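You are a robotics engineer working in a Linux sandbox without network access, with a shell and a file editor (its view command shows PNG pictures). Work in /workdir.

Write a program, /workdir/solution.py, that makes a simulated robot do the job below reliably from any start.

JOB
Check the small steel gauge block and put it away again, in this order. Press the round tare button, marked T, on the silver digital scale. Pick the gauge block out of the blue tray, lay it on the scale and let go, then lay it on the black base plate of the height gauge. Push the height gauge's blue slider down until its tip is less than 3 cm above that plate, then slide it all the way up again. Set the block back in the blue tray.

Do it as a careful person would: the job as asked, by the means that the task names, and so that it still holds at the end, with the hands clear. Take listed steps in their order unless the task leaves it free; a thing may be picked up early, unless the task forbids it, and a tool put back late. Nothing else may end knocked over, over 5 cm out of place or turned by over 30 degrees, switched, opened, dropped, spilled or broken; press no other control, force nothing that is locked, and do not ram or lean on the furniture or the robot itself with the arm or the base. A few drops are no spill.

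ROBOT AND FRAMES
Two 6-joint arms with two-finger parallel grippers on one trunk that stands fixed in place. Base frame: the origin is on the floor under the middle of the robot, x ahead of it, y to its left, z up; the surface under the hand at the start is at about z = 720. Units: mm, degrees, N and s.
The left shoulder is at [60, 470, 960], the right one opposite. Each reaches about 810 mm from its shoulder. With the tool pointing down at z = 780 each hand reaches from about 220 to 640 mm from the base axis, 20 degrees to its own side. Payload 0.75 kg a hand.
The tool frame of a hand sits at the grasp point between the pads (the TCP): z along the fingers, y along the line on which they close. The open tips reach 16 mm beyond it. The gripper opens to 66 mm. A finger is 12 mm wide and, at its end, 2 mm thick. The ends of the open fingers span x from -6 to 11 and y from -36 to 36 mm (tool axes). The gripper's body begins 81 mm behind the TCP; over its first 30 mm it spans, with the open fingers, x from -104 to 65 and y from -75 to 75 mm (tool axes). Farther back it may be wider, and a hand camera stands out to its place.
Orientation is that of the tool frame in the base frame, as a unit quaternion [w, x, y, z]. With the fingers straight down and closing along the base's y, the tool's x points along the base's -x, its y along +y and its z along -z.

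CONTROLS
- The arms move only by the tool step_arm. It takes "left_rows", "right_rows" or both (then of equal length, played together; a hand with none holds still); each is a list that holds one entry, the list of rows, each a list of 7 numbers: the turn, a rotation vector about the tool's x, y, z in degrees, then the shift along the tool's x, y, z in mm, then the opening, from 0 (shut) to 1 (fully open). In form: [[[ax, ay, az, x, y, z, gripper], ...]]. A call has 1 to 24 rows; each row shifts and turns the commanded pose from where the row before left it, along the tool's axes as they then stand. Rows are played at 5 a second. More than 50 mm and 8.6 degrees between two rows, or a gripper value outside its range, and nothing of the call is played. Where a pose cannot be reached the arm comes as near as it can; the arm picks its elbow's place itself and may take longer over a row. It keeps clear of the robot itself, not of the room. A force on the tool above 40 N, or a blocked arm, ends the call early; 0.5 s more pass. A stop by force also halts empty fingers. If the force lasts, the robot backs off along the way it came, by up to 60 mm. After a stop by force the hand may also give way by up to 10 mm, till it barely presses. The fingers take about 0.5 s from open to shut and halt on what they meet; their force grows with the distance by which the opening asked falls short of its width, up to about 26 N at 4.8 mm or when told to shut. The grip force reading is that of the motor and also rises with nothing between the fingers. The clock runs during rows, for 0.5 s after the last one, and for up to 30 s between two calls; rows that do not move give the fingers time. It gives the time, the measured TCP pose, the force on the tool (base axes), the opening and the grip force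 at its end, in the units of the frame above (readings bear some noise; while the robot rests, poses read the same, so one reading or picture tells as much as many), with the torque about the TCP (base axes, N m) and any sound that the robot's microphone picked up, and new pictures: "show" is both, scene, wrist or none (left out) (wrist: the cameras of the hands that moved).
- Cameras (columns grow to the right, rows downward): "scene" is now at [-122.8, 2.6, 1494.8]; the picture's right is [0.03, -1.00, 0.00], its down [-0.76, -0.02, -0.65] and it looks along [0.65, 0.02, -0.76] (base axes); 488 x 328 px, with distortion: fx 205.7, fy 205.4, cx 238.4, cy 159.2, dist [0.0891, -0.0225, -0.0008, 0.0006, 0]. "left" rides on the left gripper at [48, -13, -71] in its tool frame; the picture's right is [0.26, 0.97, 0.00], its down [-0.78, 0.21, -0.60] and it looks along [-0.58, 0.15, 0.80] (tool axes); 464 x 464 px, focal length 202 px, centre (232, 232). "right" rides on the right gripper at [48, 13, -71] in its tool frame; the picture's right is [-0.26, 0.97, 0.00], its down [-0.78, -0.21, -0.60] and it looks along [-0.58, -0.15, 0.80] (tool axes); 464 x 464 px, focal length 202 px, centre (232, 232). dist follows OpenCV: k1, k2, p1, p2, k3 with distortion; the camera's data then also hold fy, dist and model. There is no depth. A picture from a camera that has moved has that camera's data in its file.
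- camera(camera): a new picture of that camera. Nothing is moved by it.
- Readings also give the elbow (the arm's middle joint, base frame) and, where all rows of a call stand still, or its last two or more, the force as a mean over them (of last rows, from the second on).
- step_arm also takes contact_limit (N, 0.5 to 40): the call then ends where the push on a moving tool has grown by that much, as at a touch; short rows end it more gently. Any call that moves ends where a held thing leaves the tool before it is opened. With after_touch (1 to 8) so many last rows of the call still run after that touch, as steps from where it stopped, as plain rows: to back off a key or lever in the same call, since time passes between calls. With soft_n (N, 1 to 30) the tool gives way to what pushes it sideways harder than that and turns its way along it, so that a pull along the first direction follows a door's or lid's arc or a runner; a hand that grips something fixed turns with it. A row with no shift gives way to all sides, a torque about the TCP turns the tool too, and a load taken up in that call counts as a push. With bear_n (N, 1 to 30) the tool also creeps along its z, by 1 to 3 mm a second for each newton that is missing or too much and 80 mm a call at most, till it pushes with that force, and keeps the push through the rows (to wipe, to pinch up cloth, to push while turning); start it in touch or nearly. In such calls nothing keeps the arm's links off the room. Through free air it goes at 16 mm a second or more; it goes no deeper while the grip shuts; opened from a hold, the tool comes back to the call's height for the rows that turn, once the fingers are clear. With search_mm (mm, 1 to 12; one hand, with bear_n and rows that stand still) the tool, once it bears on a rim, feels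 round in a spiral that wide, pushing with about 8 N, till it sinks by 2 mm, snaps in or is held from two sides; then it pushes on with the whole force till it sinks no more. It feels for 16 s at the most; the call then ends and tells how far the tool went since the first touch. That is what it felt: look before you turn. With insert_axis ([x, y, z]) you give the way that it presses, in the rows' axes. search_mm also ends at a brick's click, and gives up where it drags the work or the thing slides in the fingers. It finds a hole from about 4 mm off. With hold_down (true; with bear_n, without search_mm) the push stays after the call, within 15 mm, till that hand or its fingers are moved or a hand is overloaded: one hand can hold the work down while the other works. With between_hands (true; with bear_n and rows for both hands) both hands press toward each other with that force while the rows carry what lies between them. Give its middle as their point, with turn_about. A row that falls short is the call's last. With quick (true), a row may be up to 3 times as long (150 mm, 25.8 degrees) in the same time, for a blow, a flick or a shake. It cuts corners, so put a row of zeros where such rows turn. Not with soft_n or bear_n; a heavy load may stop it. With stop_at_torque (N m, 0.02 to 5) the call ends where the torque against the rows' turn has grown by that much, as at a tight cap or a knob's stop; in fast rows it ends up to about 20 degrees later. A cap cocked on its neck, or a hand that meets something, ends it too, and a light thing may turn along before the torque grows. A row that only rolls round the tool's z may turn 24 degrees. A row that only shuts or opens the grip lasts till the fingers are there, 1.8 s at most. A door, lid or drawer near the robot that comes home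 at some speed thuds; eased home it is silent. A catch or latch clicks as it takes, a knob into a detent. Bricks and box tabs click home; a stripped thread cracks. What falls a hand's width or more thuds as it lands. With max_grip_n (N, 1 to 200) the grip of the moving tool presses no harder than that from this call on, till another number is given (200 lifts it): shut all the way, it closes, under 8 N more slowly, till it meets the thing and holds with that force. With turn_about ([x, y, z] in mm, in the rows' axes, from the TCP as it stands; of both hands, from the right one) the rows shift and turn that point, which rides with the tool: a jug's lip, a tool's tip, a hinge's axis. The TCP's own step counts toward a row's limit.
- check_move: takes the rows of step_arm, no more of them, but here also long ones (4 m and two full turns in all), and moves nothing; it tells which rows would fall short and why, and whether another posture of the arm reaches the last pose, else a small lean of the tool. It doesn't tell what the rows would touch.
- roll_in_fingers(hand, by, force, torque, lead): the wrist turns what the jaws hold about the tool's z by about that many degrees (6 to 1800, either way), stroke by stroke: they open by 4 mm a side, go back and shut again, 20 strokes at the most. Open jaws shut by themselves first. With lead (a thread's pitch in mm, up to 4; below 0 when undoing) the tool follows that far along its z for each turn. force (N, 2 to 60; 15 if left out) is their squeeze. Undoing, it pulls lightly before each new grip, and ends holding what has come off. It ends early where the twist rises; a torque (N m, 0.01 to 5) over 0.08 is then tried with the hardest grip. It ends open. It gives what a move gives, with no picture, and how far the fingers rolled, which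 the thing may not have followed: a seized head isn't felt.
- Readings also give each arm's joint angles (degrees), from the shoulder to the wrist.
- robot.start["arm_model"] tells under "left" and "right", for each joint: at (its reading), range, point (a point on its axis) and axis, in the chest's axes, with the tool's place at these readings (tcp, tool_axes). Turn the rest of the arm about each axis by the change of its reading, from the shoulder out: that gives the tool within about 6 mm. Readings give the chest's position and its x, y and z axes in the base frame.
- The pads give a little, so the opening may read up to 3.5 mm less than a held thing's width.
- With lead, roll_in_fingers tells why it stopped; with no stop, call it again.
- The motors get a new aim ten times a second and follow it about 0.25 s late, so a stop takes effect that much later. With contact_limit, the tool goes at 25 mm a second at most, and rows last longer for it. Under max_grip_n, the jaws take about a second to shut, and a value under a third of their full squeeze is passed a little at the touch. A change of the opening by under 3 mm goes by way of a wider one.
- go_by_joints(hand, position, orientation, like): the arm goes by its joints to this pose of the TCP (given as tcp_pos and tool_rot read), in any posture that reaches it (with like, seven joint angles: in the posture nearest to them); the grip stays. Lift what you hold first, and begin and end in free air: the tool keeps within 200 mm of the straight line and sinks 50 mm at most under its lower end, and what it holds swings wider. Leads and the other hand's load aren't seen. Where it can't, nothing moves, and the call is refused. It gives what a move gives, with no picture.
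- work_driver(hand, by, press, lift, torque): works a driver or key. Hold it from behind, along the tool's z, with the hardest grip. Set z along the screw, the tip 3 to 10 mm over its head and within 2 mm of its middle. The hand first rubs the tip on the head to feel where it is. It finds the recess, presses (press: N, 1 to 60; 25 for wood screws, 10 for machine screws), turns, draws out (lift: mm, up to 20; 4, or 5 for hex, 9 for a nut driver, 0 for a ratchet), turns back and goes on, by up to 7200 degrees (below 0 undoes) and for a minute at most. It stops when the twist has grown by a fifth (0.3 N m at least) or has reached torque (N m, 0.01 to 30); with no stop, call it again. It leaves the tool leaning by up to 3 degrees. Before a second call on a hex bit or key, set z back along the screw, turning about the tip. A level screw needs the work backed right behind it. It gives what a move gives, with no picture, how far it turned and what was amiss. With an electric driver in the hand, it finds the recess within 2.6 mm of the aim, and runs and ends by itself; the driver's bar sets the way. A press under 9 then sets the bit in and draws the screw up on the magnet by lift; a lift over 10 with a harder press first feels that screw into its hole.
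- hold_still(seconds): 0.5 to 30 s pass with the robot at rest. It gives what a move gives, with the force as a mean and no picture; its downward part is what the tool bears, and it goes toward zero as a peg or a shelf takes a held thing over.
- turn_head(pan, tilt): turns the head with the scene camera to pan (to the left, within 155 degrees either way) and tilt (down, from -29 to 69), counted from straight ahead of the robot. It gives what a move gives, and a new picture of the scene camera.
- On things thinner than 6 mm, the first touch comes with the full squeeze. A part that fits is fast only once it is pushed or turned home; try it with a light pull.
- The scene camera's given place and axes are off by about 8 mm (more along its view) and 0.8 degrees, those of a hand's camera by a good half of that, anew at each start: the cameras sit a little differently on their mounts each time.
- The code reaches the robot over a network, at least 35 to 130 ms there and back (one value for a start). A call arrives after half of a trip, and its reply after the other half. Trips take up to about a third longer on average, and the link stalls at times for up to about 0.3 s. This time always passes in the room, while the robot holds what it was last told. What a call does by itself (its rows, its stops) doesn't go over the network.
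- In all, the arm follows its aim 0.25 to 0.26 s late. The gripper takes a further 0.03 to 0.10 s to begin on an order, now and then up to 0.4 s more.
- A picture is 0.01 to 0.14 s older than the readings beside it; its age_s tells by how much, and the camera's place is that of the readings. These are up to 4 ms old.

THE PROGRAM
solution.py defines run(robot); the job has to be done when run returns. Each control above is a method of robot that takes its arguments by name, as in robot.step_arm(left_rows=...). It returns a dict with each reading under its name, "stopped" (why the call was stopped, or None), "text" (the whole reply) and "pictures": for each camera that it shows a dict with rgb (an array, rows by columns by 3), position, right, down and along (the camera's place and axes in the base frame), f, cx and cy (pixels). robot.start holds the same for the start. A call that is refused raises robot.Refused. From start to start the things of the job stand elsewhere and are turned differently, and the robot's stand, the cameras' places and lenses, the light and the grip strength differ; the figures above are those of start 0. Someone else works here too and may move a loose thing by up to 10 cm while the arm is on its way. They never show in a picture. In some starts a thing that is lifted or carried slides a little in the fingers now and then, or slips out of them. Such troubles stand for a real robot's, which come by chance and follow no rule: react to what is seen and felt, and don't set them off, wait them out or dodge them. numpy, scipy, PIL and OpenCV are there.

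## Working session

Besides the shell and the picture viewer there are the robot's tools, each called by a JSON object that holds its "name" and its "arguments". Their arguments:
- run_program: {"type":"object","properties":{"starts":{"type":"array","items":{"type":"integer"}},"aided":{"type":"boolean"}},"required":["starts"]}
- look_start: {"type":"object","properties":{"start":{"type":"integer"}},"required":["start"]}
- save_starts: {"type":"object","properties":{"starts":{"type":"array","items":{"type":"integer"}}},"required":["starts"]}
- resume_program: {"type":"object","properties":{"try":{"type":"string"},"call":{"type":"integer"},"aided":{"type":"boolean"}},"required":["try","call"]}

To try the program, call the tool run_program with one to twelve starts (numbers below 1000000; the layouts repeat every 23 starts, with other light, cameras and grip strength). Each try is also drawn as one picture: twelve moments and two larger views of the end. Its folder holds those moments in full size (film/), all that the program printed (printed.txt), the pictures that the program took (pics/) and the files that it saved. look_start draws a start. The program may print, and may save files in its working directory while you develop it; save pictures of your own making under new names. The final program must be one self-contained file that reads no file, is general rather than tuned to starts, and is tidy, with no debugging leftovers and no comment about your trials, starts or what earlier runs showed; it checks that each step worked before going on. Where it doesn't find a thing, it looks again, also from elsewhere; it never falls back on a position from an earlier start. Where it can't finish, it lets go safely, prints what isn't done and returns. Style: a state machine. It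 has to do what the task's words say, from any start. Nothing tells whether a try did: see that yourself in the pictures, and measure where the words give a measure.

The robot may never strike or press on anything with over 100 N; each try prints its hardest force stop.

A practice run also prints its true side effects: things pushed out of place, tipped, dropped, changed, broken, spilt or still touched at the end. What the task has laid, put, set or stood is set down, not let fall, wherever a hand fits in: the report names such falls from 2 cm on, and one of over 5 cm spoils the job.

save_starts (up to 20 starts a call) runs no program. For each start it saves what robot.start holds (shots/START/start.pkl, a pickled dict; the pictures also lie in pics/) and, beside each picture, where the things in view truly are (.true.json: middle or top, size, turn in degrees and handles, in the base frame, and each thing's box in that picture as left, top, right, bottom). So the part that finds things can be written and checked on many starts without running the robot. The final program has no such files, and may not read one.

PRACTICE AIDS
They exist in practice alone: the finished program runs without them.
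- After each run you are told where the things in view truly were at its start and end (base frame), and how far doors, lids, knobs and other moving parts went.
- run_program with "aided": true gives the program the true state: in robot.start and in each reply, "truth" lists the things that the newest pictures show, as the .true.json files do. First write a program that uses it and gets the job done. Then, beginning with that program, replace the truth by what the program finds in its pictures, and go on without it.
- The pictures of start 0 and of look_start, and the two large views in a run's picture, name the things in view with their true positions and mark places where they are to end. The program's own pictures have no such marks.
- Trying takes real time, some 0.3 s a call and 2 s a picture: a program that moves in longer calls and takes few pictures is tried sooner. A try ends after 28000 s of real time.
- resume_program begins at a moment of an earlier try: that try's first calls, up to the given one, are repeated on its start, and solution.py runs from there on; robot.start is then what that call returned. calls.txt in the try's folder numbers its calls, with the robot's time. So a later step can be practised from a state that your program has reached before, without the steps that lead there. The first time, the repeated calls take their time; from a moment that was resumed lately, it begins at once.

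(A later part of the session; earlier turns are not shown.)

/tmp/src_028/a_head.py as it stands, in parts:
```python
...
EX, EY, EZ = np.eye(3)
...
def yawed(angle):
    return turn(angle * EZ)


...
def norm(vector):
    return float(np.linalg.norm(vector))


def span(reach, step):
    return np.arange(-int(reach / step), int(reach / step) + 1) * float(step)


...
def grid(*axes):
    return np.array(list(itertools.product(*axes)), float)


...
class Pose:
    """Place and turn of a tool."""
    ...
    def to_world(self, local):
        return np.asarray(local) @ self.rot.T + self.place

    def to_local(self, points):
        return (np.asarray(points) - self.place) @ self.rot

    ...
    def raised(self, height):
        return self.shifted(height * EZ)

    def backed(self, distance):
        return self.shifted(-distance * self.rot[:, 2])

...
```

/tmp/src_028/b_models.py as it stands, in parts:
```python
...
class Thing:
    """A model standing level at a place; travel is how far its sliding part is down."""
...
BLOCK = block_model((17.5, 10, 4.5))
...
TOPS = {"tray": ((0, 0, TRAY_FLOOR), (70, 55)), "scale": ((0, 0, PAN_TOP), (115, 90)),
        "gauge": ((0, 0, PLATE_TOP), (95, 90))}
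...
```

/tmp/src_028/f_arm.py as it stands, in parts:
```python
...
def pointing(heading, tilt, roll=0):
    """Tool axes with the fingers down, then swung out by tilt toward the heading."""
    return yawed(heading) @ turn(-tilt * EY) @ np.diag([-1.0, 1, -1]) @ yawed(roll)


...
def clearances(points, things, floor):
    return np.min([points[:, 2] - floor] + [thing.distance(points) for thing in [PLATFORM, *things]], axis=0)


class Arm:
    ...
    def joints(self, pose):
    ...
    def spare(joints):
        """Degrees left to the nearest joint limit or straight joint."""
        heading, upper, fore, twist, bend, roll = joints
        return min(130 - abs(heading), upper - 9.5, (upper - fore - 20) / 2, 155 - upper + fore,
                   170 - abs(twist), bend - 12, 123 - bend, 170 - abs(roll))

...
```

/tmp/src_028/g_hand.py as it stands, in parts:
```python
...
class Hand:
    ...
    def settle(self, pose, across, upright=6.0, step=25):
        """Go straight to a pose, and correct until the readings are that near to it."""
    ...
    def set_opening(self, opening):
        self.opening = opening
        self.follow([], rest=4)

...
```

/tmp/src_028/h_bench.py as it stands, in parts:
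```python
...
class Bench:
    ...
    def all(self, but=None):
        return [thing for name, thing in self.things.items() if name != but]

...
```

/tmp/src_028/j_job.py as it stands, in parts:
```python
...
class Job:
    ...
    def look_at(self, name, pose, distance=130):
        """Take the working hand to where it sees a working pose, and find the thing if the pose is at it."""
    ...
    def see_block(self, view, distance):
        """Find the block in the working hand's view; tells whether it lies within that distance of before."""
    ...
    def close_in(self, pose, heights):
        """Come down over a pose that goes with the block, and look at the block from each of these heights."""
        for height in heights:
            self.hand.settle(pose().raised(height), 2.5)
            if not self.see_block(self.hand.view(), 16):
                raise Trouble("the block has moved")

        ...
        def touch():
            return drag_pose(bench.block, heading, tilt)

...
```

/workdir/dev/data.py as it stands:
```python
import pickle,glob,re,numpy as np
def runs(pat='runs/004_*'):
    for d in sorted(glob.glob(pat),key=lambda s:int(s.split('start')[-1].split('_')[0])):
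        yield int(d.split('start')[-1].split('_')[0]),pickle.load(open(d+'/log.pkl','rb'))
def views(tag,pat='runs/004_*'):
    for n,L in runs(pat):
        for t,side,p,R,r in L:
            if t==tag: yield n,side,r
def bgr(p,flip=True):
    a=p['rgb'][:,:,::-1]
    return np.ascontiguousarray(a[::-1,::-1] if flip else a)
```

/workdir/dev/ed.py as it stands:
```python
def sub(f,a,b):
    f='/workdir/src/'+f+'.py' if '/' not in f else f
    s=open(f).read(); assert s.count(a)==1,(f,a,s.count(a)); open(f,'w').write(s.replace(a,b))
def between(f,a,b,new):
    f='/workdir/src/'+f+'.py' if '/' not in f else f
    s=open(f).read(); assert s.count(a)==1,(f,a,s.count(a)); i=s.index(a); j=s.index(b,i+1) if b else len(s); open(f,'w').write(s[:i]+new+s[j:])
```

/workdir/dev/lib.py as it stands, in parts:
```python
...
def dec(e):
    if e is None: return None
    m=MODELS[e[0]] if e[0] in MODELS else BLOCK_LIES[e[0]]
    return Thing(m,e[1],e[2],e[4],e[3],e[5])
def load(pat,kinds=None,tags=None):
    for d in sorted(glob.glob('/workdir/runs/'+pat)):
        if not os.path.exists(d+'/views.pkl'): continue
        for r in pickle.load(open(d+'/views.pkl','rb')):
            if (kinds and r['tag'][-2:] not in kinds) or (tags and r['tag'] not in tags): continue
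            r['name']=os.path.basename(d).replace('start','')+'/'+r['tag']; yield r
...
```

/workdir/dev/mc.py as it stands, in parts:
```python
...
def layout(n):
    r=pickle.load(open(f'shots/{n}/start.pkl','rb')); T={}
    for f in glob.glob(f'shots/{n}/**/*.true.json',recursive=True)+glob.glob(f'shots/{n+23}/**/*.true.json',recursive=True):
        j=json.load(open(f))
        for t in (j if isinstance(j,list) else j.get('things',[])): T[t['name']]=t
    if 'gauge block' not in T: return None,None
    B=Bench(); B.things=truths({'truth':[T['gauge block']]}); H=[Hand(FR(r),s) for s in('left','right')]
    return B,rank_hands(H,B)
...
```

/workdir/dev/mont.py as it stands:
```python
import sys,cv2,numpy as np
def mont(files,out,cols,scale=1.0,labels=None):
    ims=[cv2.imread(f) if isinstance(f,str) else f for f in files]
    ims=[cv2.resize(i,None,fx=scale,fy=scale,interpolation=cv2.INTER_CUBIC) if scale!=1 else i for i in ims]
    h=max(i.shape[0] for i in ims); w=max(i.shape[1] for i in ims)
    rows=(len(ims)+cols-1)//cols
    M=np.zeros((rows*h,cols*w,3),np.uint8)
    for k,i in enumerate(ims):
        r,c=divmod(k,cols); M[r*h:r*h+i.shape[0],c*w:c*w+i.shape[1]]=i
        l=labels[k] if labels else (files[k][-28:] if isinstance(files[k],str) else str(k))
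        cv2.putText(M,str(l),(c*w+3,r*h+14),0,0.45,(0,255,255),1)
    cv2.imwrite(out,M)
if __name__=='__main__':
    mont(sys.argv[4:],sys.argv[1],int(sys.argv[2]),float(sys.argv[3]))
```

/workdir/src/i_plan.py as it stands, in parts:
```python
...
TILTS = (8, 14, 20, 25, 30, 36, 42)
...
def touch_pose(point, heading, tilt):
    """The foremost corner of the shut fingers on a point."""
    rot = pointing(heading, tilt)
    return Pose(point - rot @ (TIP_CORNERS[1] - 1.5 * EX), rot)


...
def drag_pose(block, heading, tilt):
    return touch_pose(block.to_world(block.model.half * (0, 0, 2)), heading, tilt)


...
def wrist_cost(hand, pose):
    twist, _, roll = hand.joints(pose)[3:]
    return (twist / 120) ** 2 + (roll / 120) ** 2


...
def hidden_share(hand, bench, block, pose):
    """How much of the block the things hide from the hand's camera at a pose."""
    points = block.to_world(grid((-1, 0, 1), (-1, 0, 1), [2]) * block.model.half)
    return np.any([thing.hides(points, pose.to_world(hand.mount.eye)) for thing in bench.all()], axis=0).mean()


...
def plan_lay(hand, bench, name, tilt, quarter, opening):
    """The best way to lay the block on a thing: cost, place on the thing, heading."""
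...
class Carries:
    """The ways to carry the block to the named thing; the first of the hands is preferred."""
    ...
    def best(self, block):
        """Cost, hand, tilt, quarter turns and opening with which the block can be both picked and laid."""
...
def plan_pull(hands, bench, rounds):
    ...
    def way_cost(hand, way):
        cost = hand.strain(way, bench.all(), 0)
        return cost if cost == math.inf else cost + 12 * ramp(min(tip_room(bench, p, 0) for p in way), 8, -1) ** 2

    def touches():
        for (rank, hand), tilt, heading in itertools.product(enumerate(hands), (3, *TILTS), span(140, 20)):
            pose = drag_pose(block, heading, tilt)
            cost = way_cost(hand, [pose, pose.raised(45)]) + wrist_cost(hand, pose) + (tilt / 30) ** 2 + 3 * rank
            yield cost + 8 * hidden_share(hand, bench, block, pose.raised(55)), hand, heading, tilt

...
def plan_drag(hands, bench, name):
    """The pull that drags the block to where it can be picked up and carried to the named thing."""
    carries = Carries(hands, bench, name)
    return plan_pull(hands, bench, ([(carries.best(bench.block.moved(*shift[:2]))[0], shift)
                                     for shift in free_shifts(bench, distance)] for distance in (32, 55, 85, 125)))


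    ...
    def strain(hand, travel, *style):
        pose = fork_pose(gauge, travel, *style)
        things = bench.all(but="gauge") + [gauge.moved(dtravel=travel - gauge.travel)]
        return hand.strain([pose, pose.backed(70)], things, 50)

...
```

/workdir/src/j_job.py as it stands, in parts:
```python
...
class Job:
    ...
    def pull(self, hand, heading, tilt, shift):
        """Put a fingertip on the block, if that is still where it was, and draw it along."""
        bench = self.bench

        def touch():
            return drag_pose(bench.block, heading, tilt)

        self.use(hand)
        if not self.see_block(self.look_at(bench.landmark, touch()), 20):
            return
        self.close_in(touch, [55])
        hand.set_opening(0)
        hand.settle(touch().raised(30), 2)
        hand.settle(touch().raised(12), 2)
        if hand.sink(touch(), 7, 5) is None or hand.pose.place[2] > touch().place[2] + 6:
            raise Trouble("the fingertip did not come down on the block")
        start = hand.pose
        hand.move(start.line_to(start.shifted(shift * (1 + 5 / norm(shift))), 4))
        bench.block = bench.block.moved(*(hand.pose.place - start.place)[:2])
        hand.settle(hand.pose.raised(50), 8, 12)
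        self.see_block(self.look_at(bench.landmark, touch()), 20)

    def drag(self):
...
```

```bash
cd /workdir && python dev/sum.py 029
```

```text
029_start94 312s |find |tare s+1 |pick |seek s-2n |lay s+1 |check |pick 18fb.4 s+0n |lay s-0 |check |DN |UP |pick s-3n |lay s+2 |check |clear
029_start95 344s |find |tare s-0 |pick |seek s+1n |lay s+2 |check |pick 18fb.38 20fb.35 !!the block has moved!! |pick s+1n |lay s+1 |check |DN |UP |pick s+1n |lay s+2 |check |clear
029_start96 287s |find |tare s+0 |pick |seek s+0n |lay s+1 |check |pick s-0n |lay s+1 |check |DN |UP |pick s-1n |lay 36tr.44 s+2 |check |clear
029_start97 276s |find |tare s-2 |pick |seek s-0n |lay s-0 |check |pick s+0n |lay s+2 |check |DN |UP |pick s+1n |lay s-0 |check |clear
029_start98 292s |find 03ov.44 |tare s-1 |pick |seek s+1n |lay s+1 |check |pick 18fb.42 s+1n |lay s+1 |check |DN |UP |pick s+1n |lay s+3 |check |clear
029_start99 343s |find 03ov.42 |tare s-0 |pick |seek s-3n |lay s+3 |check 16fb.44 |pick 19fbX !!the block was not where it had been!! |pick |seek 25fb.42 s+0n |lay s+1 |check |DN |UP |pick F36 s-0n |lay s+0 |check |clear
029_start100 478s |find |tare s-1 |pick |seek s-1n |lay s-1 |check |pick s-3n |lay s+3 |check |DN |UP |pick 34fbX !!the block was not where it had been!! |pick |seek |drag !!no hand can get at the block!! |pick |seek |drag s+1 |pick s-0n |lay !!the block slipped out of the fingers!! |pick |seek |drag s+0 |pick s+0n |lay s+0 |check |clear
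029_start101 321s |find |tare s-2 |pick |seek s-2n |lay s-1 |check |pick s-0n |lay s+5 |check |DN |UP |pick s-2n |lay s-0 |check |clear
029_start102 326s |find 01ov.43 03ov.42 04ov.4 05ov.15 06ov.42 |tare s+2 |pick |seek s-1n |lay s+1 |check |pick s-3n |lay s-0 |check |DN |UP |pick s-0n |lay 40trX s-0 |check |clear
029_start103 306s |find |tare s-0 |pick |seek s+0n |lay s+0 |check |pick 18fb.42 s+0n |lay s+3 |check |DN |UP |pick s-0n |lay s+1 |check |clear
029_start104 302s |find |tare s-2 |pick |seek s+1n |lay s+1 |check |pick 18fb.44 s+1n |lay s-0 |check |DN |UP |pick s-1n |lay s+0 |check |clear
029_start105 392s |find 03ov.41 04ov.42 |tare s-2 |pick |seek s-0n |lay s+1 |check |pick s-2n |lay s+2 |check |DN |UP !!the slider is still 3 mm down!! |UP |pick s+1n !!the block slipped out of the fingers!! |pick |seek !!the left arm was stopped: stopped in row 1 (lef!! !!the left arm was stopped: stopped in row 1 (lef!! |pick |seek s-1n |lay s-1 |check |clear
```

```bash
cd /workdir && awk '/== pick 6/{p=1} p' runs/029_start100/trace.txt | grep -v '^   #' | cut -c1-150 | head -70; echo ------; awk '/== slide_up/{p=1} p' runs/029_start105/trace.txt | cut -c1-175 | head -90
```

```text
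== pick 6 call 124
  carry 2.86 left 30 0 44.0
  31sv OK gauge 0.58 0.6 [550.0, 179.4, 720.0] -0.83 -0.01 lv [-2.3, 1.0, 6.1]  0.8s
  32fb OK 0 0.71 0.75 [521.5, 177.4, 760.0] -10.9 0.0 lv [-2.3, 1.2, 3.9] gauge 0.5s
  33fb OK 0 0.7 0.75 [523.0, 177.4, 760.0] -10.87 0.0 lv [-2.4, 0.9, 3.3] gauge 0.4s
  34fb FAIL lv [-2.4, 0.9, 3.3] gauge 4.9s
!! the block was not where it had been
== recover 6 call 131
== pick 6 call 133
== seek_block 6 call 133
  35sv OK gauge 0.6 0.66 [543.9, 179.7, 720.0] -1.15 -1.51 lv [-2.1, 0.9, 9.4]  1.2s
  36sb OK 0 0.65 0.75 [588.7, 122.6, 760.0] 165.8 0.0 lv [-2.1, 0.9, 9.4] gauge 7.9s
  carry inf None None None None
== drag 6 call 136
!! no hand can get at the block
== recover 6 call 136
== pick 6 call 136
== seek_block 6 call 136
  37sv OK gauge 0.6 0.62 [547.7, 183.1, 720.0] 0.24 0.25 lv [-2.5, 0.5, 1.1]  1.2s
  38sb OK 0 0.31 0.75 [592.0, 128.5, 760.0] -5.38 0.0 lv [-2.5, 0.5, 1.1] gauge 8.3s
  39sv OK gauge 0.61 0.69 [548.6, 182.5, 720.0] 0.63 0.93 lv [-2.3, 0.9, -0.8]  0.9s
  40sb OK 0 0.42 0.75 [591.0, 127.2, 760.0] 169.14 0.0 lv [-2.3, 0.9, -0.8] gauge 1.0s
  carry inf None None None None
== drag 6 call 142
  plan_pull left 20.0 42 [-29.4, -12.6, 0.0] 2.2s
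  41sv OK gauge 0.61 0.63 [550.8, 182.0, 720.0] 0.19 0.98 lv [-2.1, 0.9, -0.7]  0.9s
  42fb OK 0 0.68 0.75 [590.7, 125.8, 760.0] 171.21 0.0 lv [-2.2, 1.1, -2.9] gauge 0.5s
  43fb OK 0 0.67 0.75 [589.9, 125.4, 760.0] 170.14 0.0 lv [-2.4, 1.2, -2.0] gauge 0.4s
  sink 7.0 miss [0.4, -0.9, 1.0]
  44sv OK gauge 0.6 0.64 [551.0, 182.3, 720.0] 0.22 1.52 lv [-2.1, 1.3, -0.5]  1.6s
  45fb OK 0 0.67 0.75 [559.0, 115.7, 760.0] 169.96 0.0 lv [-2.2, 1.4, -2.4] gauge 0.4s
== pick 6 call 162
  carry 6.74 left 36 2 44.0
  46sv OK gauge 0.57 0.52 [550.9, 180.8, 720.0] -0.7 0.29 lv [-2.3, 1.7, 6.0]  1.9s
  47fb OK 0 0.69 0.75 [557.4, 115.6, 760.0] 169.63 0.0 lv [-2.3, 1.9, 3.9] gauge 0.8s
  48fb OK 0 0.67 0.75 [557.5, 115.6, 760.0] 169.46 0.0 lv [-2.4, 1.9, 3.0] gauge 1.5s
  49fb OK 0 0.65 0.75 [560.2, 115.0, 760.0] 169.41 0.0 lv [-2.5, 1.6, 2.3] gauge 0.6s
  sink None miss [1.5, -0.7, -0.0]
== lay 6 call 177
!! the block slipped out of the fingers
== recover 6 call 178
== pick 6 call 178
== seek_block 6 call 178
  50sv OK tray 0.69 0.57 [349.8, 81.8, 720.0] -1.05 0.0 lv [-2.8, 1.5, 6.2]  1.5s
  51sb OK 0 0.45 0.62 [374.1, 121.9, 724.0] 12.41 0.0 lv [-2.8, 1.5, 6.2] tray 12.2s
  carry inf None None None None
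== drag 6 call 181
  plan_pull left 80.0 25 [-0.6, -32.0, 0.0] 10.5s
  52sv OK tray 0.61 0.67 [353.3, 89.5, 720.0] -0.16 0.0 lv [-0.8, 1.1, -1.1]  1.7s
  53fb OK 0 0.73 0.75 [376.3, 127.4, 724.0] 12.32 0.0 lv [-1.0, 1.2, -3.7] tray 0.6s
  54fb OK 0 0.77 0.75 [376.6, 124.9, 724.0] 13.58 0.0 lv [-1.1, 1.1, -2.2] tray 1.1s
  sink 7.3 miss [0.6, -0.2, 0.2]
  55sv OK tray 0.65 0.63 [351.9, 84.7, 720.0] -0.61 0.0 lv [-1.6, 1.8, -1.6]  1.5s
  56fb OK 0 0.72 0.75 [373.6, 93.6, 724.0] 13.02 0.0 lv [-1.7, 1.8, -1.7] tray 0.5s
== pick 6 call 204
  carry 0.76 left 8 0 44.0
  57sv OK tray 0.67 0.5 [353.9, 84.9, 720.0] -0.71 0.0 lv [-2.2, 0.2, 2.0]  1.1s
  58fb OK 0 0.7 0.58 [375.3, 93.1, 724.0] 14.8 0.0 lv [-2.1, 0.3, 0.4] tray 0.5s
  59fb OK 0 0.75 0.75 [374.1, 92.8, 724.0] 13.6 0.0 lv [-2.2, 0.4, 0.9] tray 0.8s
  60fb OK 0 0.74 0.75 [373.8, 92.6, 724.0] 13.4 0.0 lv [-2.4, 0.5, 1.5] tray 0.9s
  sink None miss [0.1, -0.6, 0.2]
== lay 6 call 219
  61sv OK tray 0.68 0.52 [353.5, 85.1, 720.0] -0.63 0.0 lv [-2.2, 0.4, 1.9]  1.1s
  62tr OK tray 0.63 0.27 [352.6, 84.8, 720.0] -1.11 0.0 lv [-2.2, 0.4, 1.9]  0.7s
  sink 6.5 miss [0.5, -1.4, 0.1]
== check 6 call 235
  63sv OK tray 0.69 0.63 [353.5, 85.0, 720.0] -0.8 0.0 lv [-2.2, 0.1, 1.5]  1.3s
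  64fb OK 0 0.67 0.58 [353.6, 85.7, 724.0] -0.44 0.0 lv [-2.2, 0.2, 0.1] tray 0.5s
== clear 7 call 238
------
== slide_up 5 call 110
   #111 l 231.9 0 [608.3, 370.7, 833.5] miss  F [-3.7, 1.7, 2.8] w 30.1 0.2 j 57.1
   #112 l 233.1 2 [608.6, 370.8, 834.8] miss [-2.2, -0.2, -13.2] F [-7.3, 5.1, -2.0] w 29.9 0.0 j 57.2
   #113 l 234.3 2 [609.9, 371.2, 841.7] miss [-0.9, 0.2, -6.3] F [11.9, -7.9, -10.1] w 30.1 0.0 j 56.4
   #114 l 235.8 4 [609.0, 369.5, 860.6] miss [-1.6, -1.2, -4.1] F [8.6, -6.4, -9.6] w 31.0 3.5 j 56.4
   #115 l 237.4 4 [610.2, 367.8, 881.9] miss [-0.3, -2.8, 0.2] F [1.0, -3.5, -8.4] w 30.9 3.3 j 56.3
   #116 l 238.8 3 [611.1, 368.4, 899.9] miss [0.6, -2.1, 1.2] F [11.5, -10.3, -10.0] w 30.9 2.9 j 56.3
   #117 l 240.2 3 [610.9, 368.1, 915.6] miss [0.4, -2.4, -0.1] F [5.7, -7.5, -9.6] w 30.9 2.9 j 56.3
   #118 l 241.2 1 [610.7, 368.1, 918.7] miss [0.2, -2.4, -1.7] F [8.7, -10.6, -12.3] w 31.5 5.6 j 56.3
   #119 l 242.2 1 [610.7, 368.1, 918.7] miss [0.0, 0.0, 6.0] F [-0.5, -5.4, -6.7] w 31.4 5.4 j 56.3
   #120 l 243.2 1 [610.6, 368.1, 918.6] miss [-0.1, 0.0, 5.9] F [-12.4, 2.7, -1.4] w 31.5 3.5 j 56.4
   #121 l 244.8 0 [611.5, 373.1, 924.7] miss  F [-3.8, -0.9, 0.1] w 65.7 0.1 j 56.4
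   #122 l 246.2 3 [609.3, 371.2, 920.1] miss [2.2, 6.8, 10.2] F [-4.0, 2.4, 4.5] w 65.7 0.0 j 56.7
   #123 l 247.5 3 [603.2, 357.2, 907.5] miss [-0.0, -0.2, -1.8] F [-5.9, 3.9, 3.8] w 65.7 0.0 j 58.0
   #124 l 248.7 2 [598.6, 351.0, 907.0] miss [-0.3, 1.4, -1.7] F [-15.7, 12.4, 7.2] w 65.7 0.0 j 58.1
   #125 l 249.9 2 [592.4, 338.7, 909.1] miss [-0.7, -0.4, 1.2] F [-17.1, 14.1, 7.4] w 65.7 0.0 j 58.2
   #126 l 251.3 3 [582.4, 317.8, 905.7] miss [1.0, -0.4, -0.6] F [-17.4, 14.5, 7.2] w 65.7 0.1 j 59.5
   #127 l 252.1 0 [582.4, 317.7, 905.7] miss  F [-15.8, 13.8, 6.3] w 65.7 0.0 j 59.5
  31sl OK gauge 0.57 0.46 [544.4, 429.6, 720.0] 1.6 2.55 lv [-2.8, 0.1, -5.9]  0.9s
!! the slider is still 3 mm down
== recover 5 call 127
== slide_up 5 call 127
  plan_fork left Fork(bearing=60, tilt=70, roll=90) 1.1s
   #128 l 255.8 4 [546.8, 262.3, 934.6] miss [-3.0, 0.1, -22.3] F [-1.9, 1.8, -8.0] w 65.7 0.0 j 50.4
   #129 l 256.8 1 [550.2, 260.5, 957.3] miss [0.4, -1.7, 0.4] F [-1.9, 2.9, -7.0] w 65.7 0.1 j 48.5
   #130 l 257.6 0 [550.2, 260.5, 957.8] miss  F [-0.9, 2.1, -8.3] w 65.7 0.1 j 48.5
  32sv OK gauge 0.58 0.57 [542.8, 434.1, 720.0] 1.6 2.04 lv [-2.9, -1.0, -2.6]  1.0s
   #131 l 259.4 0 [550.4, 260.5, 961.8] miss  F [1.2, -0.3, -7.4] w 65.7 0.1 j 48.4
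  33sl OK gauge 0.59 0.57 [542.6, 433.7, 720.0] 1.69 1.73 lv [-3.1, -0.8, -1.6]  0.8s
   #132 l 261.9 4 [579.8, 323.1, 936.4] miss [0.3, -1.1, 2.6] F [17.7, -14.7, -4.9] w 50.0 0.0 j 47.3
   #133 l 262.6 0 [579.8, 323.2, 936.5] miss  F [17.3, -14.2, -5.0] w 50.0 0.1 j 47.3
  34sl OK gauge 0.6 0.56 [545.1, 432.9, 720.0] 1.36 1.92 lv [-3.0, -1.1, -3.5]  1.1s
   #134 l 265.0 2 [593.0, 343.1, 927.9] miss [0.8, 0.0, 2.4] F [15.8, -11.5, -4.0] w 50.0 0.0 j 47.2
   #135 l 265.8 0 [593.0, 343.2, 927.9] miss  F [14.9, -11.6, -3.3] w 50.0 0.1 j 47.2
  35sl OK gauge 0.59 0.52 [545.9, 432.6, 720.0] 1.2 2.22 lv [-2.9, -1.2, -4.2]  0.6s
   #136 l 267.9 4 [603.0, 361.7, 925.0] miss [-0.6, -0.7, 8.1] F [9.2, -6.7, 0.7] w 50.0 0.1 j 47.2
   #137 l 269.1 2 [604.5, 362.7, 924.4] miss [0.9, 0.3, 7.5] F [4.7, -4.5, 2.8] w 50.0 0.0 j 47.1
   #138 l 270.1 1 [604.1, 362.9, 917.3] miss [0.5, 0.5, 0.4] F [-9.5, 6.0, 3.0] w 50.0 0.1 j 47.9
   #139 l 271.3 2 [608.4, 371.5, 914.3] miss [-0.7, -0.8, 1.5] F [0.5, -2.4, 3.5] w 50.0 0.0 j 48.3
   #140 l 272.9 0 [608.7, 372.0, 914.0] miss  F [-2.5, 1.4, 3.7] w 29.9 0.1 j 48.3
   #141 l 273.9 1 [609.3, 372.9, 916.5] miss [0.3, 0.7, -2.3] F [-10.2, 5.9, 2.8] w 29.9 0.0 j 48.4
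   #142 l 275.1 2 [608.5, 372.3, 917.7] miss [-0.5, 0.2, -5.9] F [-8.5, 6.6, -0.3] w 30.6 2.3 j 48.8
   #143 l 276.3 2 [608.4, 371.7, 920.9] miss [-0.5, -0.3, -5.3] F [3.1, -0.7, -2.4] w 31.1 3.7 j 48.9
   #144 l 277.3 1 [608.2, 371.3, 921.7] miss [-0.7, -0.7, -4.5] F [-10.2, 8.9, -6.1] w 31.8 5.4 j 49.4
   #145 l 278.3 1 [608.1, 371.2, 921.5] miss [-0.1, -0.1, 5.8] F [-3.8, 3.3, -2.9] w 31.0 3.9 j 49.5
   #146 l 279.3 1 [608.2, 371.1, 921.0] miss [0.1, -0.1, 5.5] F [-10.1, 5.2, 1.7] w 30.8 1.6 j 49.7
   #147 l 280.9 0 [609.1, 371.1, 923.6] miss  F [-8.5, 5.0, 2.3] w 66.1 0.1 j 49.7
   #148 l 282.1 2 [606.8, 368.5, 920.3] miss [1.1, 2.4, 4.4] F [-7.4, 4.8, 4.9] w 66.1 0.1 j 49.7
   #149 l 283.4 2 [601.8, 359.7, 914.8] miss [-0.1, 0.4, -3.1] F [-15.8, 12.0, 3.5] w 66.1 0.1 j 50.0
   #150 l 284.6 2 [597.3, 351.7, 917.0] miss [-0.4, 0.1, -3.1] F [-15.2, 11.9, 2.9] w 66.1 0.0 j 50.0
   #151 l 285.8 2 [591.3, 341.7, 919.9] miss [-0.8, 0.3, -3.1] F [-13.5, 10.7, 1.2] w 66.1 0.1 j 50.0
   #152 l 287.4 4 [581.4, 321.5, 924.6] miss [0.5, 0.4, -4.3] F [-9.0, 8.2, -2.4] w 66.1 0.0 j 50.0
   #153 l 288.1 0 [581.4, 321.4, 924.9] miss  F [-8.8, 8.2, -2.2] w 66.1 0.0 j 50.0
  36sl OK gauge 0.6 0.52 [545.4, 432.6, 720.0] 1.42 0.3 lv [-2.9, -1.0, -5.4]  0.9s
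== pick 6 call 153
  carry 2.53 left 14 0 44.0
   #154 l 294.3 12 [466.7, 424.8, 904.8] miss [2.3, -3.0, -2.9] F [16.8, -2.5, -2.8] w 66.1 0.1 j 9.5
   #155 l 295.1 0 [466.1, 424.6, 904.5] miss  F [15.9, -1.3, -3.0] w 66.1 0.0 j 9.4
  37sv OK gauge 0.62 0.46 [545.8, 425.1, 720.0] -2.15 0.21 lv [-1.2, -2.8, 5.2]  1.1s
  38fb OK 0 0.76 0.75 [487.1, 404.4, 760.0] -42.57 0.0 lv [-1.3, -2.8, 4.7] gauge 0.3s
   #156 l 298.1 4 [485.0, 405.0, 840.0] miss [-3.3, 1.7, 10.5] F [-14.2, 2.2, 3.4] w 44.0 0.1 j 21.2
   #157 l 299.1 1 [488.9, 403.3, 829.5] miss [0.6, -0.0, -0.0] F [-14.5, 3.0, 4.1] w 44.0 0.0 j 23.3
   #158 l 299.9 0 [489.3, 403.1, 829.6] miss  F [-11.4, 1.4, 2.7] w 44.0 0.0 j 23.3
  39fb OK 0 0.77 0.75 [487.0, 405.0, 760.0] -42.98 0.0 lv [-1.3, -2.5, 2.8] gauge 0.8s
   #159 l 301.9 2 [494.2, 401.9, 801.8] miss [6.0, -2.0, 4.3] F [3.2, -1.2, 5.5] w 44.0 0.1 j 27.0
   #160 l 302.9 1 [488.1, 404.1, 796.3] miss [-0.1, 0.2, -1.2] F [5.6, -0.3, 5.1] w 44.0 0.0 j 27.0
   #161 l 303.7 0 [487.9, 404.1, 796.1] miss  F [5.9, -0.6, 5.6] w 44.0 0.1 j 27.0
  40fb OK 0 0.72 0.75 [486.4, 404.6, 760.0] -43.11 0.0 lv [-1.1, -2.4, 2.2] gauge 0.4s
   #162 l 305.1 1 [489.0, 404.2, 791.9] miss [1.4, 0.7, 2.4] F [4.5, -0.6, 7.1] w 44.0 0.0 j 27.5
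   #163 l 306.1 1 [486.7, 404.3, 785.7] miss [-0.9, 0.8, -1.0] F [3.8, 0.9, 6.3] w 44.0 0.0 j 28.2
   #164 l 307.1 1 [485.3, 403.2, 782.3] miss [-2.3, -0.3, -0.9] F [-2.6, 1.3, 5.2] w 44.0 0.1 j 28.7
  sink None miss [-2.3, -0.3, 0.8]
   #165 l 308.7 0 [485.7, 403.1, 782.2] miss  F [-1.1, 0.9, 6.9] w 18.7 32.8 j 28.7
   #166 l 310.1 3 [477.6, 403.5, 798.0] miss [-8.1, 0.4, -19.2] F [1.5, -1.1, -10.6] w 18.7 33.2 j 26.3
   #167 l 311.2 2 [485.2, 403.5, 817.5] miss [-0.5, 0.4, 0.3] F [-1.9, 0.2, -9.2] w 0.0 25.0 j 24.0
!! the block slipped out of the fingers
== recover 6 call 167
== pick 6 call 167
== seek_block 6 call 167
   #168 l 312.2 7 [486.5, 402.5, 821.1] miss [17.7, -2.1, -48.4] F [2.6, -0.9, 3.6] w 0.0 25.7 j 23.6 stopped in row 1 (left hand): the held thing left the tool; the commanded
!! the left arm was stopped: stopped in row 1 (left hand): the held thing left the tool; the commanded pose is now the measured one
!! the left arm was stopped: stopped in row 1 (left hand): the held thing left the tool; the commanded pose is now the measured one
== recover 6 call 168
== pick 6 call 168
== seek_block 6 call 168
   #169 l 317.3 20 [482.9, 340.5, 854.9] miss [-1.0, 2.8, -0.1] F [-17.8, 9.7, 0.7] w 0.0 25.7 j 36.3
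   #170 l 319.1 0 [483.5, 339.7, 854.8] miss  F [-12.7, 6.9, 0.9] w 65.9 0.1 j 36.5
   #171 l 319.9 0 [483.6, 339.6, 854.9] miss  F [-11.7, 5.2, 1.2] w 65.9 0.1 j 36.5
  41sv OK gauge 0.61 0.2 [550.5, 433.5, 720.0] -0.8 0.21 lv [-2.4, -2.3, -2.2]  1.2s
  42sb OK 0 0.48 0.66 [477.7, 423.4, 760.0] -1.38 0.0 lv [-2.4, -2.3, -2.2] gauge 7.9s
```

```bash
cd /workdir && awk '/== check 2/{p=1} p' runs/029_start95/trace.txt | grep -v '^   #' | cut -c1-150 | head -18; echo -----; awk '/== check 2/{p=1} p' runs/029_start99/trace.txt | grep -v '^   #' | cut -c1-150 | head -24; python dev/mont.py v/m.jpg 4 0.5 runs/029_start95/1[68]fb.jpg runs/029_start95/19fb.jpg runs/029_start95/20fb.jpg runs/029_start99/1[689]fb.jpg runs/029_start99/21sb.jpg runs/029_start100/34fb.jpg runs/029_start100/3[6-9]sb.jpg runs/029_start100/4[0-2]sb.jpg
```

```text
== check 2 call 57
  15sv OK scale 0.71 0.89 [466.9, 18.4, 720.0] -0.68 0.0 lv [1.5, -1.7, 0.7]  1.2s
  16fb OK 0 0.59 0.72 [462.5, 43.0, 738.0] -49.08 0.0 lv [1.5, -1.7, 0.5] scale 0.5s
== pick 3 call 60
  carry 1.0 left 25 0 44.0
  17sv OK scale 0.66 0.94 [471.5, 17.8, 720.0] -0.1 0.0 lv [0.4, -1.5, 0.2]  1.5s
  18fb OK 0 0.38 0.75 [466.0, 42.7, 738.0] -48.82 0.0 lv [0.5, -1.5, 0.5] scale 5.5s
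  19sb OK 0 0.35 0.51 [389.1, -1.7, 738.0] 129.51 0.0 lv [0.5, -1.5, 0.5] scale 4.8s
  20fb OK 0 0.35 0.51 [389.1, -1.7, 738.0] 129.51 0.0 lv [0.5, -1.5, 0.5] scale 5.6s
!! the block has moved
== recover 3 call 65
== pick 3 call 65
  carry 2.87 left 25 2 44.0
  21sv OK scale 0.62 0.92 [472.3, 19.3, 720.0] 0.29 0.0 lv [0.2, -1.5, 1.6]  1.4s
  22fb OK 0 0.46 0.43 [389.7, -2.3, 738.0] 131.58 0.0 lv [0.2, -1.5, 2.1] scale 5.1s
  23fb OK 0 0.56 0.61 [391.0, -1.4, 738.0] 130.82 0.0 lv [0.2, -1.3, 2.9] scale 6.1s
  24fb OK 0 0.52 0.47 [391.6, -1.5, 738.0] 130.4 0.0 lv [0.3, -1.2, 2.9] scale 5.3s
  sink None miss [0.2, 0.9, 0.7]
-----
== check 2 call 53
  15sv OK scale 0.7 0.62 [414.2, -130.3, 720.0] 2.15 0.0 lv [0.8, 3.1, 3.4]  1.6s
  16fb OK 0 0.44 0.58 [430.2, -131.6, 738.0] 38.46 0.0 lv [0.7, 3.0, 3.8] scale 6.8s
== pick 3 call 56
  carry 4.23 right 36 1 59.0
  17sv OK scale 0.59 0.95 [416.3, -131.2, 720.0] 0.82 0.0 lv [1.2, 3.0, 2.3]  1.5s
  18fb OK 0 0.58 0.75 [430.7, -131.9, 738.0] 41.22 0.0 lv [1.3, 3.0, 3.6] scale 0.5s
  19fb FAIL lv [1.3, 3.0, 3.6] scale 5.5s
!! the block was not where it had been
== recover 3 call 62
== pick 3 call 64
== seek_block 3 call 64
  20sv OK scale 0.68 0.7 [419.0, -129.9, 720.0] 2.58 0.0 lv [1.0, 1.8, 2.8]  1.2s
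  21sb OK 0 0.63 0.75 [374.5, -112.5, 738.0] 45.82 0.0 lv [1.0, 1.8, 2.8] scale 10.8s
  carry 4.13 right 36 1 59.0
  22sv OK scale 0.62 0.82 [417.5, -129.2, 720.0] 1.42 0.0 lv [1.3, 2.6, 4.7]  1.2s
  23fb OK 0 0.63 0.62 [373.0, -110.4, 738.0] 43.09 0.0 lv [1.3, 2.6, 5.3] scale 0.5s
  24fb OK 0 0.5 0.63 [375.7, -113.3, 738.0] 45.21 0.0 lv [1.2, 2.4, 6.6] scale 1.3s
  25fb OK 0 0.42 0.6 [374.8, -113.5, 738.0] 45.82 0.0 lv [1.1, 2.4, 6.7] scale 6.1s
  sink None miss [-1.3, -0.4, 0.3]
== lay 3 call 83
  26sv OK gauge 0.52 0.4 [490.6, 155.1, 720.0] 2.18 0.78 lv [0.4, 2.7, 6.6]  0.9s
  27tr OK gauge 0.47 0.3 [492.2, 152.4, 720.0] 1.52 0.78 lv [0.7, 2.3, 4.5]  1.0s
  sink 7.2 miss [1.3, 2.0, 1.1][ WARN:0@0.043] global loadsave.cpp:275 findDecoder imread_('runs/029_start95/19fb.jpg'): can't open/read file: check file path/integrity
Traceback (most recent call last):
  File "/workdir/dev/mont.py", line 14, in <module>
    mont(sys.argv[4:],sys.argv[1],int(sys.argv[2]),float(sys.argv[3]))
    ~~~~^^^^^^^^^^^^^^^^^^^^^^^^^^^^^^^^^^^^^^^^^^^^^^^^^^^^^^^^^^^^^^
  File "/workdir/dev/mont.py", line 4, in mont
    ims=[cv2.resize(i,None,fx=scale,fy=scale,interpolation=cv2.INTER_CUBIC) if scale!=1 else i for i in ims]
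         ~~~~~~~~~~^^^^^^^^^^^^^^^^^^^^^^^^^^^^^^^^^^^^^^^^^^^^^^^^^^^^^^^^
cv2.error: OpenCV(4.12.0) /io/opencv/modules/imgproc/src/resize.cpp:4208: error: (-215:Assertion failed) !ssize.empty() in function 'resize'
```

```bash
cd /workdir && ls -t dev | head -60; nproc; for f in dev/mc*.py; do echo "## $f"; cat $f | head -40; done
```

```text
troom.py
vroom.py
r71.py
fr.py
x_tip.py
dbg.py
mcroute.py
jumps.py
r64.py
sum.py
x_head.py
t15.py
t14.py
t13.py
t12.py
t11.py
x_drop.py
plan2.py
mc.py
t10.py
x_drag.py
t9.py
ctx.sh
t8.py
ba3.py
ed.py
t7.py
ov3.py
t6.py
t5.py
t4.py
ov2.py
ov1.py
lib.py
plan1.py
mk.sh
e3.py
rec.py
t3.py
fing3.py
fing2.py
sc1.py
sc2.py
lag1.py
plot.py
t2.py
ba2.py
pm.py
t1.py
mounts.pkl
fing1.py
data.py
e2.py
ba1.py
geo.py
crop.py
e1.py
base0.py
mont.py
summ.py
2
## dev/mc.py
from lib import *
import json
class FR:
    def __init__(s,r): s.start=r
def layout(n):
    r=pickle.load(open(f'shots/{n}/start.pkl','rb')); T={}
    for f in glob.glob(f'shots/{n}/**/*.true.json',recursive=True)+glob.glob(f'shots/{n+23}/**/*.true.json',recursive=True):
        j=json.load(open(f))
        for t in (j if isinstance(j,list) else j.get('things',[])): T[t['name']]=t
    if 'gauge block' not in T: return None,None
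    B=Bench(); B.things=truths({'truth':[T['gauge block']]}); H=[Hand(FR(r),s) for s in('left','right')]
    return B,rank_hands(H,B)
if __name__=='__main__':
  rng=np.random.default_rng(int(sys.argv[1]))
  for n in range(int(sys.argv[1])%2,23,2):
    B,H=layout(n)
    if B is None: print(n,'none'); continue
    for k in range(int(sys.argv[2])):
        a,b=[('tray','scale'),('scale','gauge'),('gauge','tray')][k%3]
        while 1:
            pa,pb=(B.things[x].to_world(BEDS[x][0]) for x in(a,b)); p=pa+(pb-pa)*rng.uniform(0,1)+np.r_[rng.normal(0,35,2),0]
            yaw=rng.uniform(0,180); sup=[s for s in [*TOPS,None] if B.lies_on(s,np.r_[p[:2],BENCH+(TOPS[s][0][2] if s else 0)])]
            if not sup: continue
            s=sup[0]; blk=Thing(BLOCK,*p[:2],yaw,BENCH+(TOPS[s][0][2] if s else 0))
            ring=blk.to_world(grid(span(1,0.25),span(1,0.5),[0])*BLOCK.half+8*EZ)
            if clearances(ring,B.all(),0).min()>0.3: break
        B.block,B.support=blk,s; t0=time.time(); c=Carries(H,B,b).best(blk); t1=time.time()
        o=f'{n} {a}>{b} on {s} {B.things["tray"].to_local(blk.place)[:2].round()} y{yaw:.0f} '
        if c[0]<math.inf: o+=f'direct {c[0]:.1f} {c[1].side} {c[2:4]} {t1-t0:.1f}s'
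        else:
            try:
                h,*t,sh=plan_drag(H,B,b); o+=f'DRAG {h.side} {sh[:2].round()} {t} room {tip_room(B,drag_pose(blk,*t),0):.1f} hid {hidden_share(h,B,blk,drag_pose(blk,*t).raised(40)):.1f} {time.time()-t1:.1f}s'
            except Trouble as e: o+=f'NONE {time.time()-t1:.1f}s'
        print(o,flush=True)
## dev/mcroute.py
from lib import *
from mc import layout
rng=np.random.default_rng(1); bad=n=0
for s in range(0,23,2):
    B,H=layout(s)
    if B is None: continue
    for h in H:
        V=[Pose((330,h.arm.shoulder[1],1120),pointing(0,0))]
        for k in range(300):
            t=B.things[rng.choice(list(B.things))]; p=t.place+np.r_[rng.uniform(-150,150,2),15]
            pose=grip_pose(p,rng.uniform(-140,140),rng.choice(TILTS)).backed(130)
            if h.strain([pose],B.all(),66)+wrist_cost(h,pose)<5: V.append(pose)
            if len(V)>12: break
        for a,b in zip(V,V[1:]+V[:1]):
            h.read=a; n+=1
            try: h.route(b,B.all())
            except Trouble: bad+=1; print(s,h.side,h.joints(a).round(),h.joints(b).round(),a.place.round(),b.place.round())
print(bad,n)
```

```bash
cd /workdir && cat > dev/mcmove.py <<'E'
from lib import *
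from mc import layout
rng=np.random.default_rng(int(sys.argv[1]))
for n in range(int(sys.argv[1])%2,23,2):
    B,H=layout(n)
    if B is None: print(n,'none'); continue
    for k in range(int(sys.argv[2])):
        s,b=[('gauge','tray'),('scale','gauge'),('gauge','tray'),('tray','scale')][k%4]
        T=B.things[s]; c,half=TOPS[s]
        spot=min((plan_lay(H[0],B,s,t,0,44) for t in (14,25,36)),key=lambda o:o[0])[1]
        spot=np.array(c if spot is None or s=='tray' else spot,float)
        for _ in range(3000):
            loc=spot+rng.uniform(40,100)*yawed(rng.uniform(0,360))@EX
            if (np.abs(loc-c)[:2]>np.subtract(half,17)).any(): continue
            p=T.to_world(loc); blk=Thing(BLOCK,*p[:2],rng.uniform(0,180),p[2])
            ring=blk.to_world(grid(span(1,0.25),span(1,0.5),[0])*BLOCK.half+8*EZ)
            if clearances(ring,B.all(),0).min()>0.3: break
        B.block,B.support=blk,s; t0=time.time(); r=Carries(H,B,b).best(blk); t1=time.time()
        o=f'{n} {s} {loc[0]:.0f} {loc[1]:.0f} {blk.yaw:.0f} '
        if r[0]<math.inf: o+=f'direct {r[0]:.1f} {r[1].side} {r[2:4]}'
        else:
            try:
                h,*t,sh=plan_drag(H,B,b); o+=f'DRAG {h.side} {sh[:2].round()} {t} {time.time()-t1:.1f}s'
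            except Trouble as e: o+=f'NONE {time.time()-t1:.1f}s'
        print(o,flush=True)
E
export OMP_NUM_THREADS=1 OPENBLAS_NUM_THREADS=1; (timeout 560 python dev/mcmove.py 0 24 > /tmp/mv0.txt &  timeout 560 python dev/mcmove.py 1 24 > /tmp/mv1.txt; wait); cat /tmp/mv[01].txt | awk '{print $2,$6}' | sort | uniq -c; grep NONE /tmp/mv[01].txt | cut -d: -f2 | sort -n | tr '\n' ';'
```

```text
     13 gauge DRAG
     10 gauge NONE
     82 gauge direct
      4 scale DRAG
      1 scale NONE
     47 scale direct
     38 tray DRAG
     13 tray direct
0 gauge 15 14 129 NONE 10.8s;0 gauge 34 -31 83 NONE 7.6s;1 gauge 11 13 136 NONE 14.6s;1 gauge 25 -20 27 NONE 12.8s;2 gauge 25 14 140 NONE 9.6s;2 scale 83 -8 175 NONE 10.6s;3 gauge 14 8 149 NONE 15.5s;5 gauge -0 46 165 NONE 6.1s;5 gauge 20 46 174 NONE 5.4s;5 gauge 7 40 177 NONE 5.4s;8 gauge 14 2 63 NONE 11.9s;
```

```bash
cd /workdir && cat > dev/moves.py <<'E'
from lib import *
import re
for d in sorted(glob.glob('runs/0[12][0-9]_start*')):
    if d[5:8] in('018','019','021','022','023','024','025','028'): continue
    if not os.path.exists(d+'/views.pkl'): continue
    T=open(d+'/trace.txt').read()
    last=None
    try: R=list(load(os.path.basename(d),kinds=['fb','sb']))
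    except Exception: continue
    for r in R:
        if r['result'] is None or 'things' not in r: continue
        b=dec(r['result']); th={k:dec(e) for k,e in r['things'].items()}
        sup={724:'tray',738:'scale',760:'gauge'}.get(round(b.place[2]))
        if sup is None: last=None; continue
        loc=th[sup].to_local(b.place)[:2]
        if last and last[0]==sup and norm(loc-last[1])>20:
            between=T[T.index(' '+last[2]):T.index(' '+r['tag'])]
            if 'slipped' not in between and 'sink' not in between: print(r['name'],sup,last[1].round(),loc.round(),round(norm(loc-last[1])))
        last=(sup,loc,r['tag'])
E
python dev/moves.py
```

```text
016_3/22fb scale [-5.  1.] [-70.  40.] 77
017_41/19fb scale [-24.  20.] [10. 57.] 50
020_51/33fb gauge [-62. -49.] [-10. -37.] 54
020_58/24fb scale [17. -3.] [-74.  33.] 98
026_71/25sb scale [-6. 22.] [-59.  23.] 53
026_72/22sb scale [19. -1.] [-26. -40.] 60
026_78/19sb scale [-4. 48.] [-52. -35.] 96
026_80/33sb gauge [-51.  25.] [-39. -44.] 71
027_88/33sb gauge [-62.   1.] [ 9. 56.] 90
029_100/36sb gauge [-27.  -2.] [ 46. -56.] 91
029_95/19sb scale [-6. 25.] [-82. -20.] 89
029_99/21sb scale [14. -1.] [-44.  19.] 62
```

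```bash
cd /workdir && cat > dev/feas.py <<'E'
from lib import *
from mc import layout
def feas(H,B,blk,tilts,way,offs,rolls=(0,)):
    for h in H:
      for roll in rolls:
        for tilt in tilts[::-1]:
          for heading in span(140,20):
            for off in offs:
                u=yawed(heading)@EX; loc=u@yawed(blk.yaw)
                reach=min((blk.model.half[:2]-4)/np.maximum(np.abs(loc[:2]),1e-6))
                pose=touch_pose(blk.to_world(blk.model.half*(0,0,2))-off*reach*u,heading,tilt)
                if roll: pose=Pose(pose.place,pointing(heading,tilt,roll))
                if h.arm.spare(h.joints(pose))>1 and h.strain(way(pose),B.all(),0)<math.inf: return True
    return False
up=lambda p:[p,p.raised(45)]; bk=lambda p:[p,p.raised(12),p.raised(12).backed(45)]
V={'now':((3,*TILTS),up,(0,)),'back':((3,*TILTS),bk,(0,)),'back48':((3,*TILTS,48),bk,(0,)),'back48off':((3,*TILTS,48),bk,(0,1)),'up48':((3,*TILTS,48),up,(0,))}
rng=np.random.default_rng(0); cnt=collections.Counter()
for n in range(int(sys.argv[1]),23,4):
    B,H=layout(n)
    if B is None: continue
    T=B.things['gauge']; c=collections.Counter()
    for x in (0,15,30):
        for y in (-60,-40,-20,0,20,40,60):
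            p=T.to_world((x,y,40)); blk=Thing(BLOCK,*p[:2],rng.uniform(0,180),p[2])
            ok=feas(H,B,blk,*V['now'])
            for k,v in V.items(): c[k]+=not(ok or (k!='now' and feas(H,B,blk,*v)))
    print(n,T.place[:2].round(),dict(c),flush=True)
E
export OMP_NUM_THREADS=1 OPENBLAS_NUM_THREADS=1; (timeout 560 python dev/feas.py 0 > /tmp/f0.txt &  timeout 560 python dev/feas.py 1 > /tmp/f1.txt; wait); cat /tmp/f[01].txt
```

```text
0 [593. 250.] {'now': 4, 'back': 3, 'back48': 0, 'back48off': 0, 'up48': 2}
4 [525. 300.] {'now': 4, 'back': 3, 'back48': 0, 'back48off': 0, 'up48': 2}
8 [545. 179.] {'now': 5, 'back': 3, 'back48': 0, 'back48off': 0, 'up48': 2}
12 [595. 400.] {'now': 4, 'back': 3, 'back48': 0, 'back48off': 0, 'up48': 2}
16 [601. -28.] {'now': 13, 'back': 12, 'back48': 9, 'back48off': 4, 'up48': 9}
20 [485. 300.] {'now': 4, 'back': 3, 'back48': 0, 'back48off': 0, 'up48': 2}
1 [495. 185.] {'now': 5, 'back': 3, 'back48': 0, 'back48off': 0, 'up48': 2}
5 [ 673. -248.] {'now': 11, 'back': 9, 'back48': 5, 'back48off': 3, 'up48': 8}
9 [545. 186.] {'now': 5, 'back': 3, 'back48': 0, 'back48off': 0, 'up48': 2}
13 [545. 429.] {'now': 4, 'back': 3, 'back48': 0, 'back48off': 0, 'up48': 2}
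17 [495. 169.] {'now': 5, 'back': 3, 'back48': 0, 'back48off': 0, 'up48': 2}
21 [536. 300.] {'now': 4, 'back': 3, 'back48': 0, 'back48off': 0, 'up48': 2}
```

```bash
cd /workdir && python - <<'E'
import sys; sys.path.insert(0,'dev')
from ed import *
sub('i_plan','''itertools.product(enumerate(hands), (3, *TILTS), span(140, 20)):
            pose = drag_pose(block, heading, tilt)
            cost = way_cost(hand, [pose, pose.raised(45)]) + wrist_cost(hand, pose) + (tilt / 30) ** 2 + 3 * rank
            yield cost + 8 * hidden_share(hand, bench, block, pose.raised(55)), hand, heading, tilt''',
'''itertools.product(enumerate(hands), (3, *TILTS, 48), span(140, 20)):
            pose = drag_pose(block, heading, tilt)
            way = [pose, pose.raised(12), pose.raised(12).backed(45)]
            cost = way_cost(hand, way) + wrist_cost(hand, pose) + (tilt / 30) ** 2 + 3 * rank
            yield cost + 8 * hidden_share(hand, bench, block, way[-1]), hand, heading, tilt''')
sub('j_job','''        self.close_in(touch, [55])
        hand.set_opening(0)
        hand.settle(touch().raised(30), 2)
        hand.settle(touch().raised(12), 2)
''','''        self.close_in(lambda: touch().backed(45), [12])
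        hand.set_opening(0)
        for distance in (20, 0):
            hand.settle(touch().backed(distance).raised(12), 2, 4)
''')
sub('j_job','''        hand.settle(hand.pose.raised(50), 8, 12)
        self.see_block(self.look_at(bench.landmark, touch()), 20)
''','''        hand.settle(hand.pose.raised(15), 8)
        hand.settle(hand.pose.backed(45), 8, 12)
        self.see_block(self.look_at(bench.landmark, touch()), 20)
''')
E
cat dev/x_drag.py; cat dev/x_tip.py; export OMP_NUM_THREADS=1 OPENBLAS_NUM_THREADS=1; (timeout 560 python dev/mcmove.py 0 24 > /tmp/mv0.txt &  timeout 560 python dev/mcmove.py 1 24 > /tmp/mv1.txt; wait); cat /tmp/mv[01].txt | awk '{print $2,$6}' | sort | uniq -c; grep NONE /tmp/mv[01].txt | cut -d: -f2 | sort -n | tr '\n' ';'
```

```text
def _exp(self):
    self.find(); self.step=2
    self.seek_block()
    bench=self.bench
    for way,push in (((0,25,0),3),((-25,0,0),6),((25,-25,0),10)):
        hand=self.hand
        def top(): 
            rot=pointing(-30,14); return Pose(bench.block.place+9*EZ-rot@TIP_CORNERS[1]*1+0*EZ,rot)
        self.see_block(self.look_at('tray',top()),20)
        hand.settle(top().raised(40),2.5); self.see_block(hand.view(),16)
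        print('before',bench.block.place.round(1),round(bench.block.yaw),bench.things['tray'].place.round(1))
        hand.set_opening(0)
        hand.settle(top().raised(10),1.5)
        trail=hand.sink(top(),8,push)
        print('trail',trail,hand.upward_force)
        start=hand.pose
        hand.move(start.line_to(start.shifted(np.array(way,float)),4))
        print('moved',(hand.pose.place-start.place).round(1),hand.upward_force)
        hand.settle(hand.pose.raised(50),8,12)
        self.see_block(self.look_at('tray',top()),20)
        print('after',bench.block.place.round(1),round(bench.block.yaw),bench.things['tray'].place.round(1))
Job.run=_exp
import random as _rnd
STEPS[1:]=[(n,State.PICK,n) for n in ("scale","tray","gauge","tray","tray")]+[("clear",State.CLEAR,None)]
_J=[]
_init=Job.__init__
def _i(self,robot): _init(self,robot); _J.append(self); _rnd.seed(str(robot.start['left_tcp_pos']))
Job.__init__=_i
_b2=Carries.best; _want={}
def _b3(c,block):
    j=_J[0]; j.turning=False
    if j.step in (1,3,5) and block.model is BLOCK and block is c.bench.block and not j.tries[j.step,State.LAY]:
        par=_want.setdefault(j.step,_rnd.randint(0,1)); o=[]
        for h in c.hands:
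            for tilt in (-42,-37):
                for q in range(4):
                    op=2*block.model.half[1-q%2]+20
                    pose=grip_pose(block.place,block.yaw+90*q,tilt)
                    cost=grip_cost(h,c.bench,pose,op)+wrist_cost(h,pose)+5*(q%2!=par)+(tilt+42)
                    if cost<math.inf and h.strain([pose.backed(130)],c.bench.all(),66)<math.inf: o.append((cost+c.lay_cost(h,42,1,op),h,tilt,q,op))
        r=min(o,key=lambda x:x[0],default=(math.inf,))
        if r[0]<math.inf: j.turning=True; say('  TURN',r[0],r[1].side,*r[2:]); return r
    return _b2(c,block)
Carries.best=_b3
_p2=Job.pick
def _p3(j):
    s=_p2(j)
    if s is State.LAY and j.turning:
        m=BLOCK_LIES[1 if j.grip.quarter%2 else 2]
        j.grip=Grip(m,42,1,j.grip.opening,m.half[2]-4.5)
    return s
Job.pick=_p3
     22 gauge DRAG
      1 gauge NONE
     82 gauge direct
      4 scale DRAG
      1 scale NONE
     47 scale direct
     38 tray DRAG
     13 tray direct
2 scale 83 -8 175 NONE 12.2s;5 gauge 20 46 174 NONE 6.5s;
```

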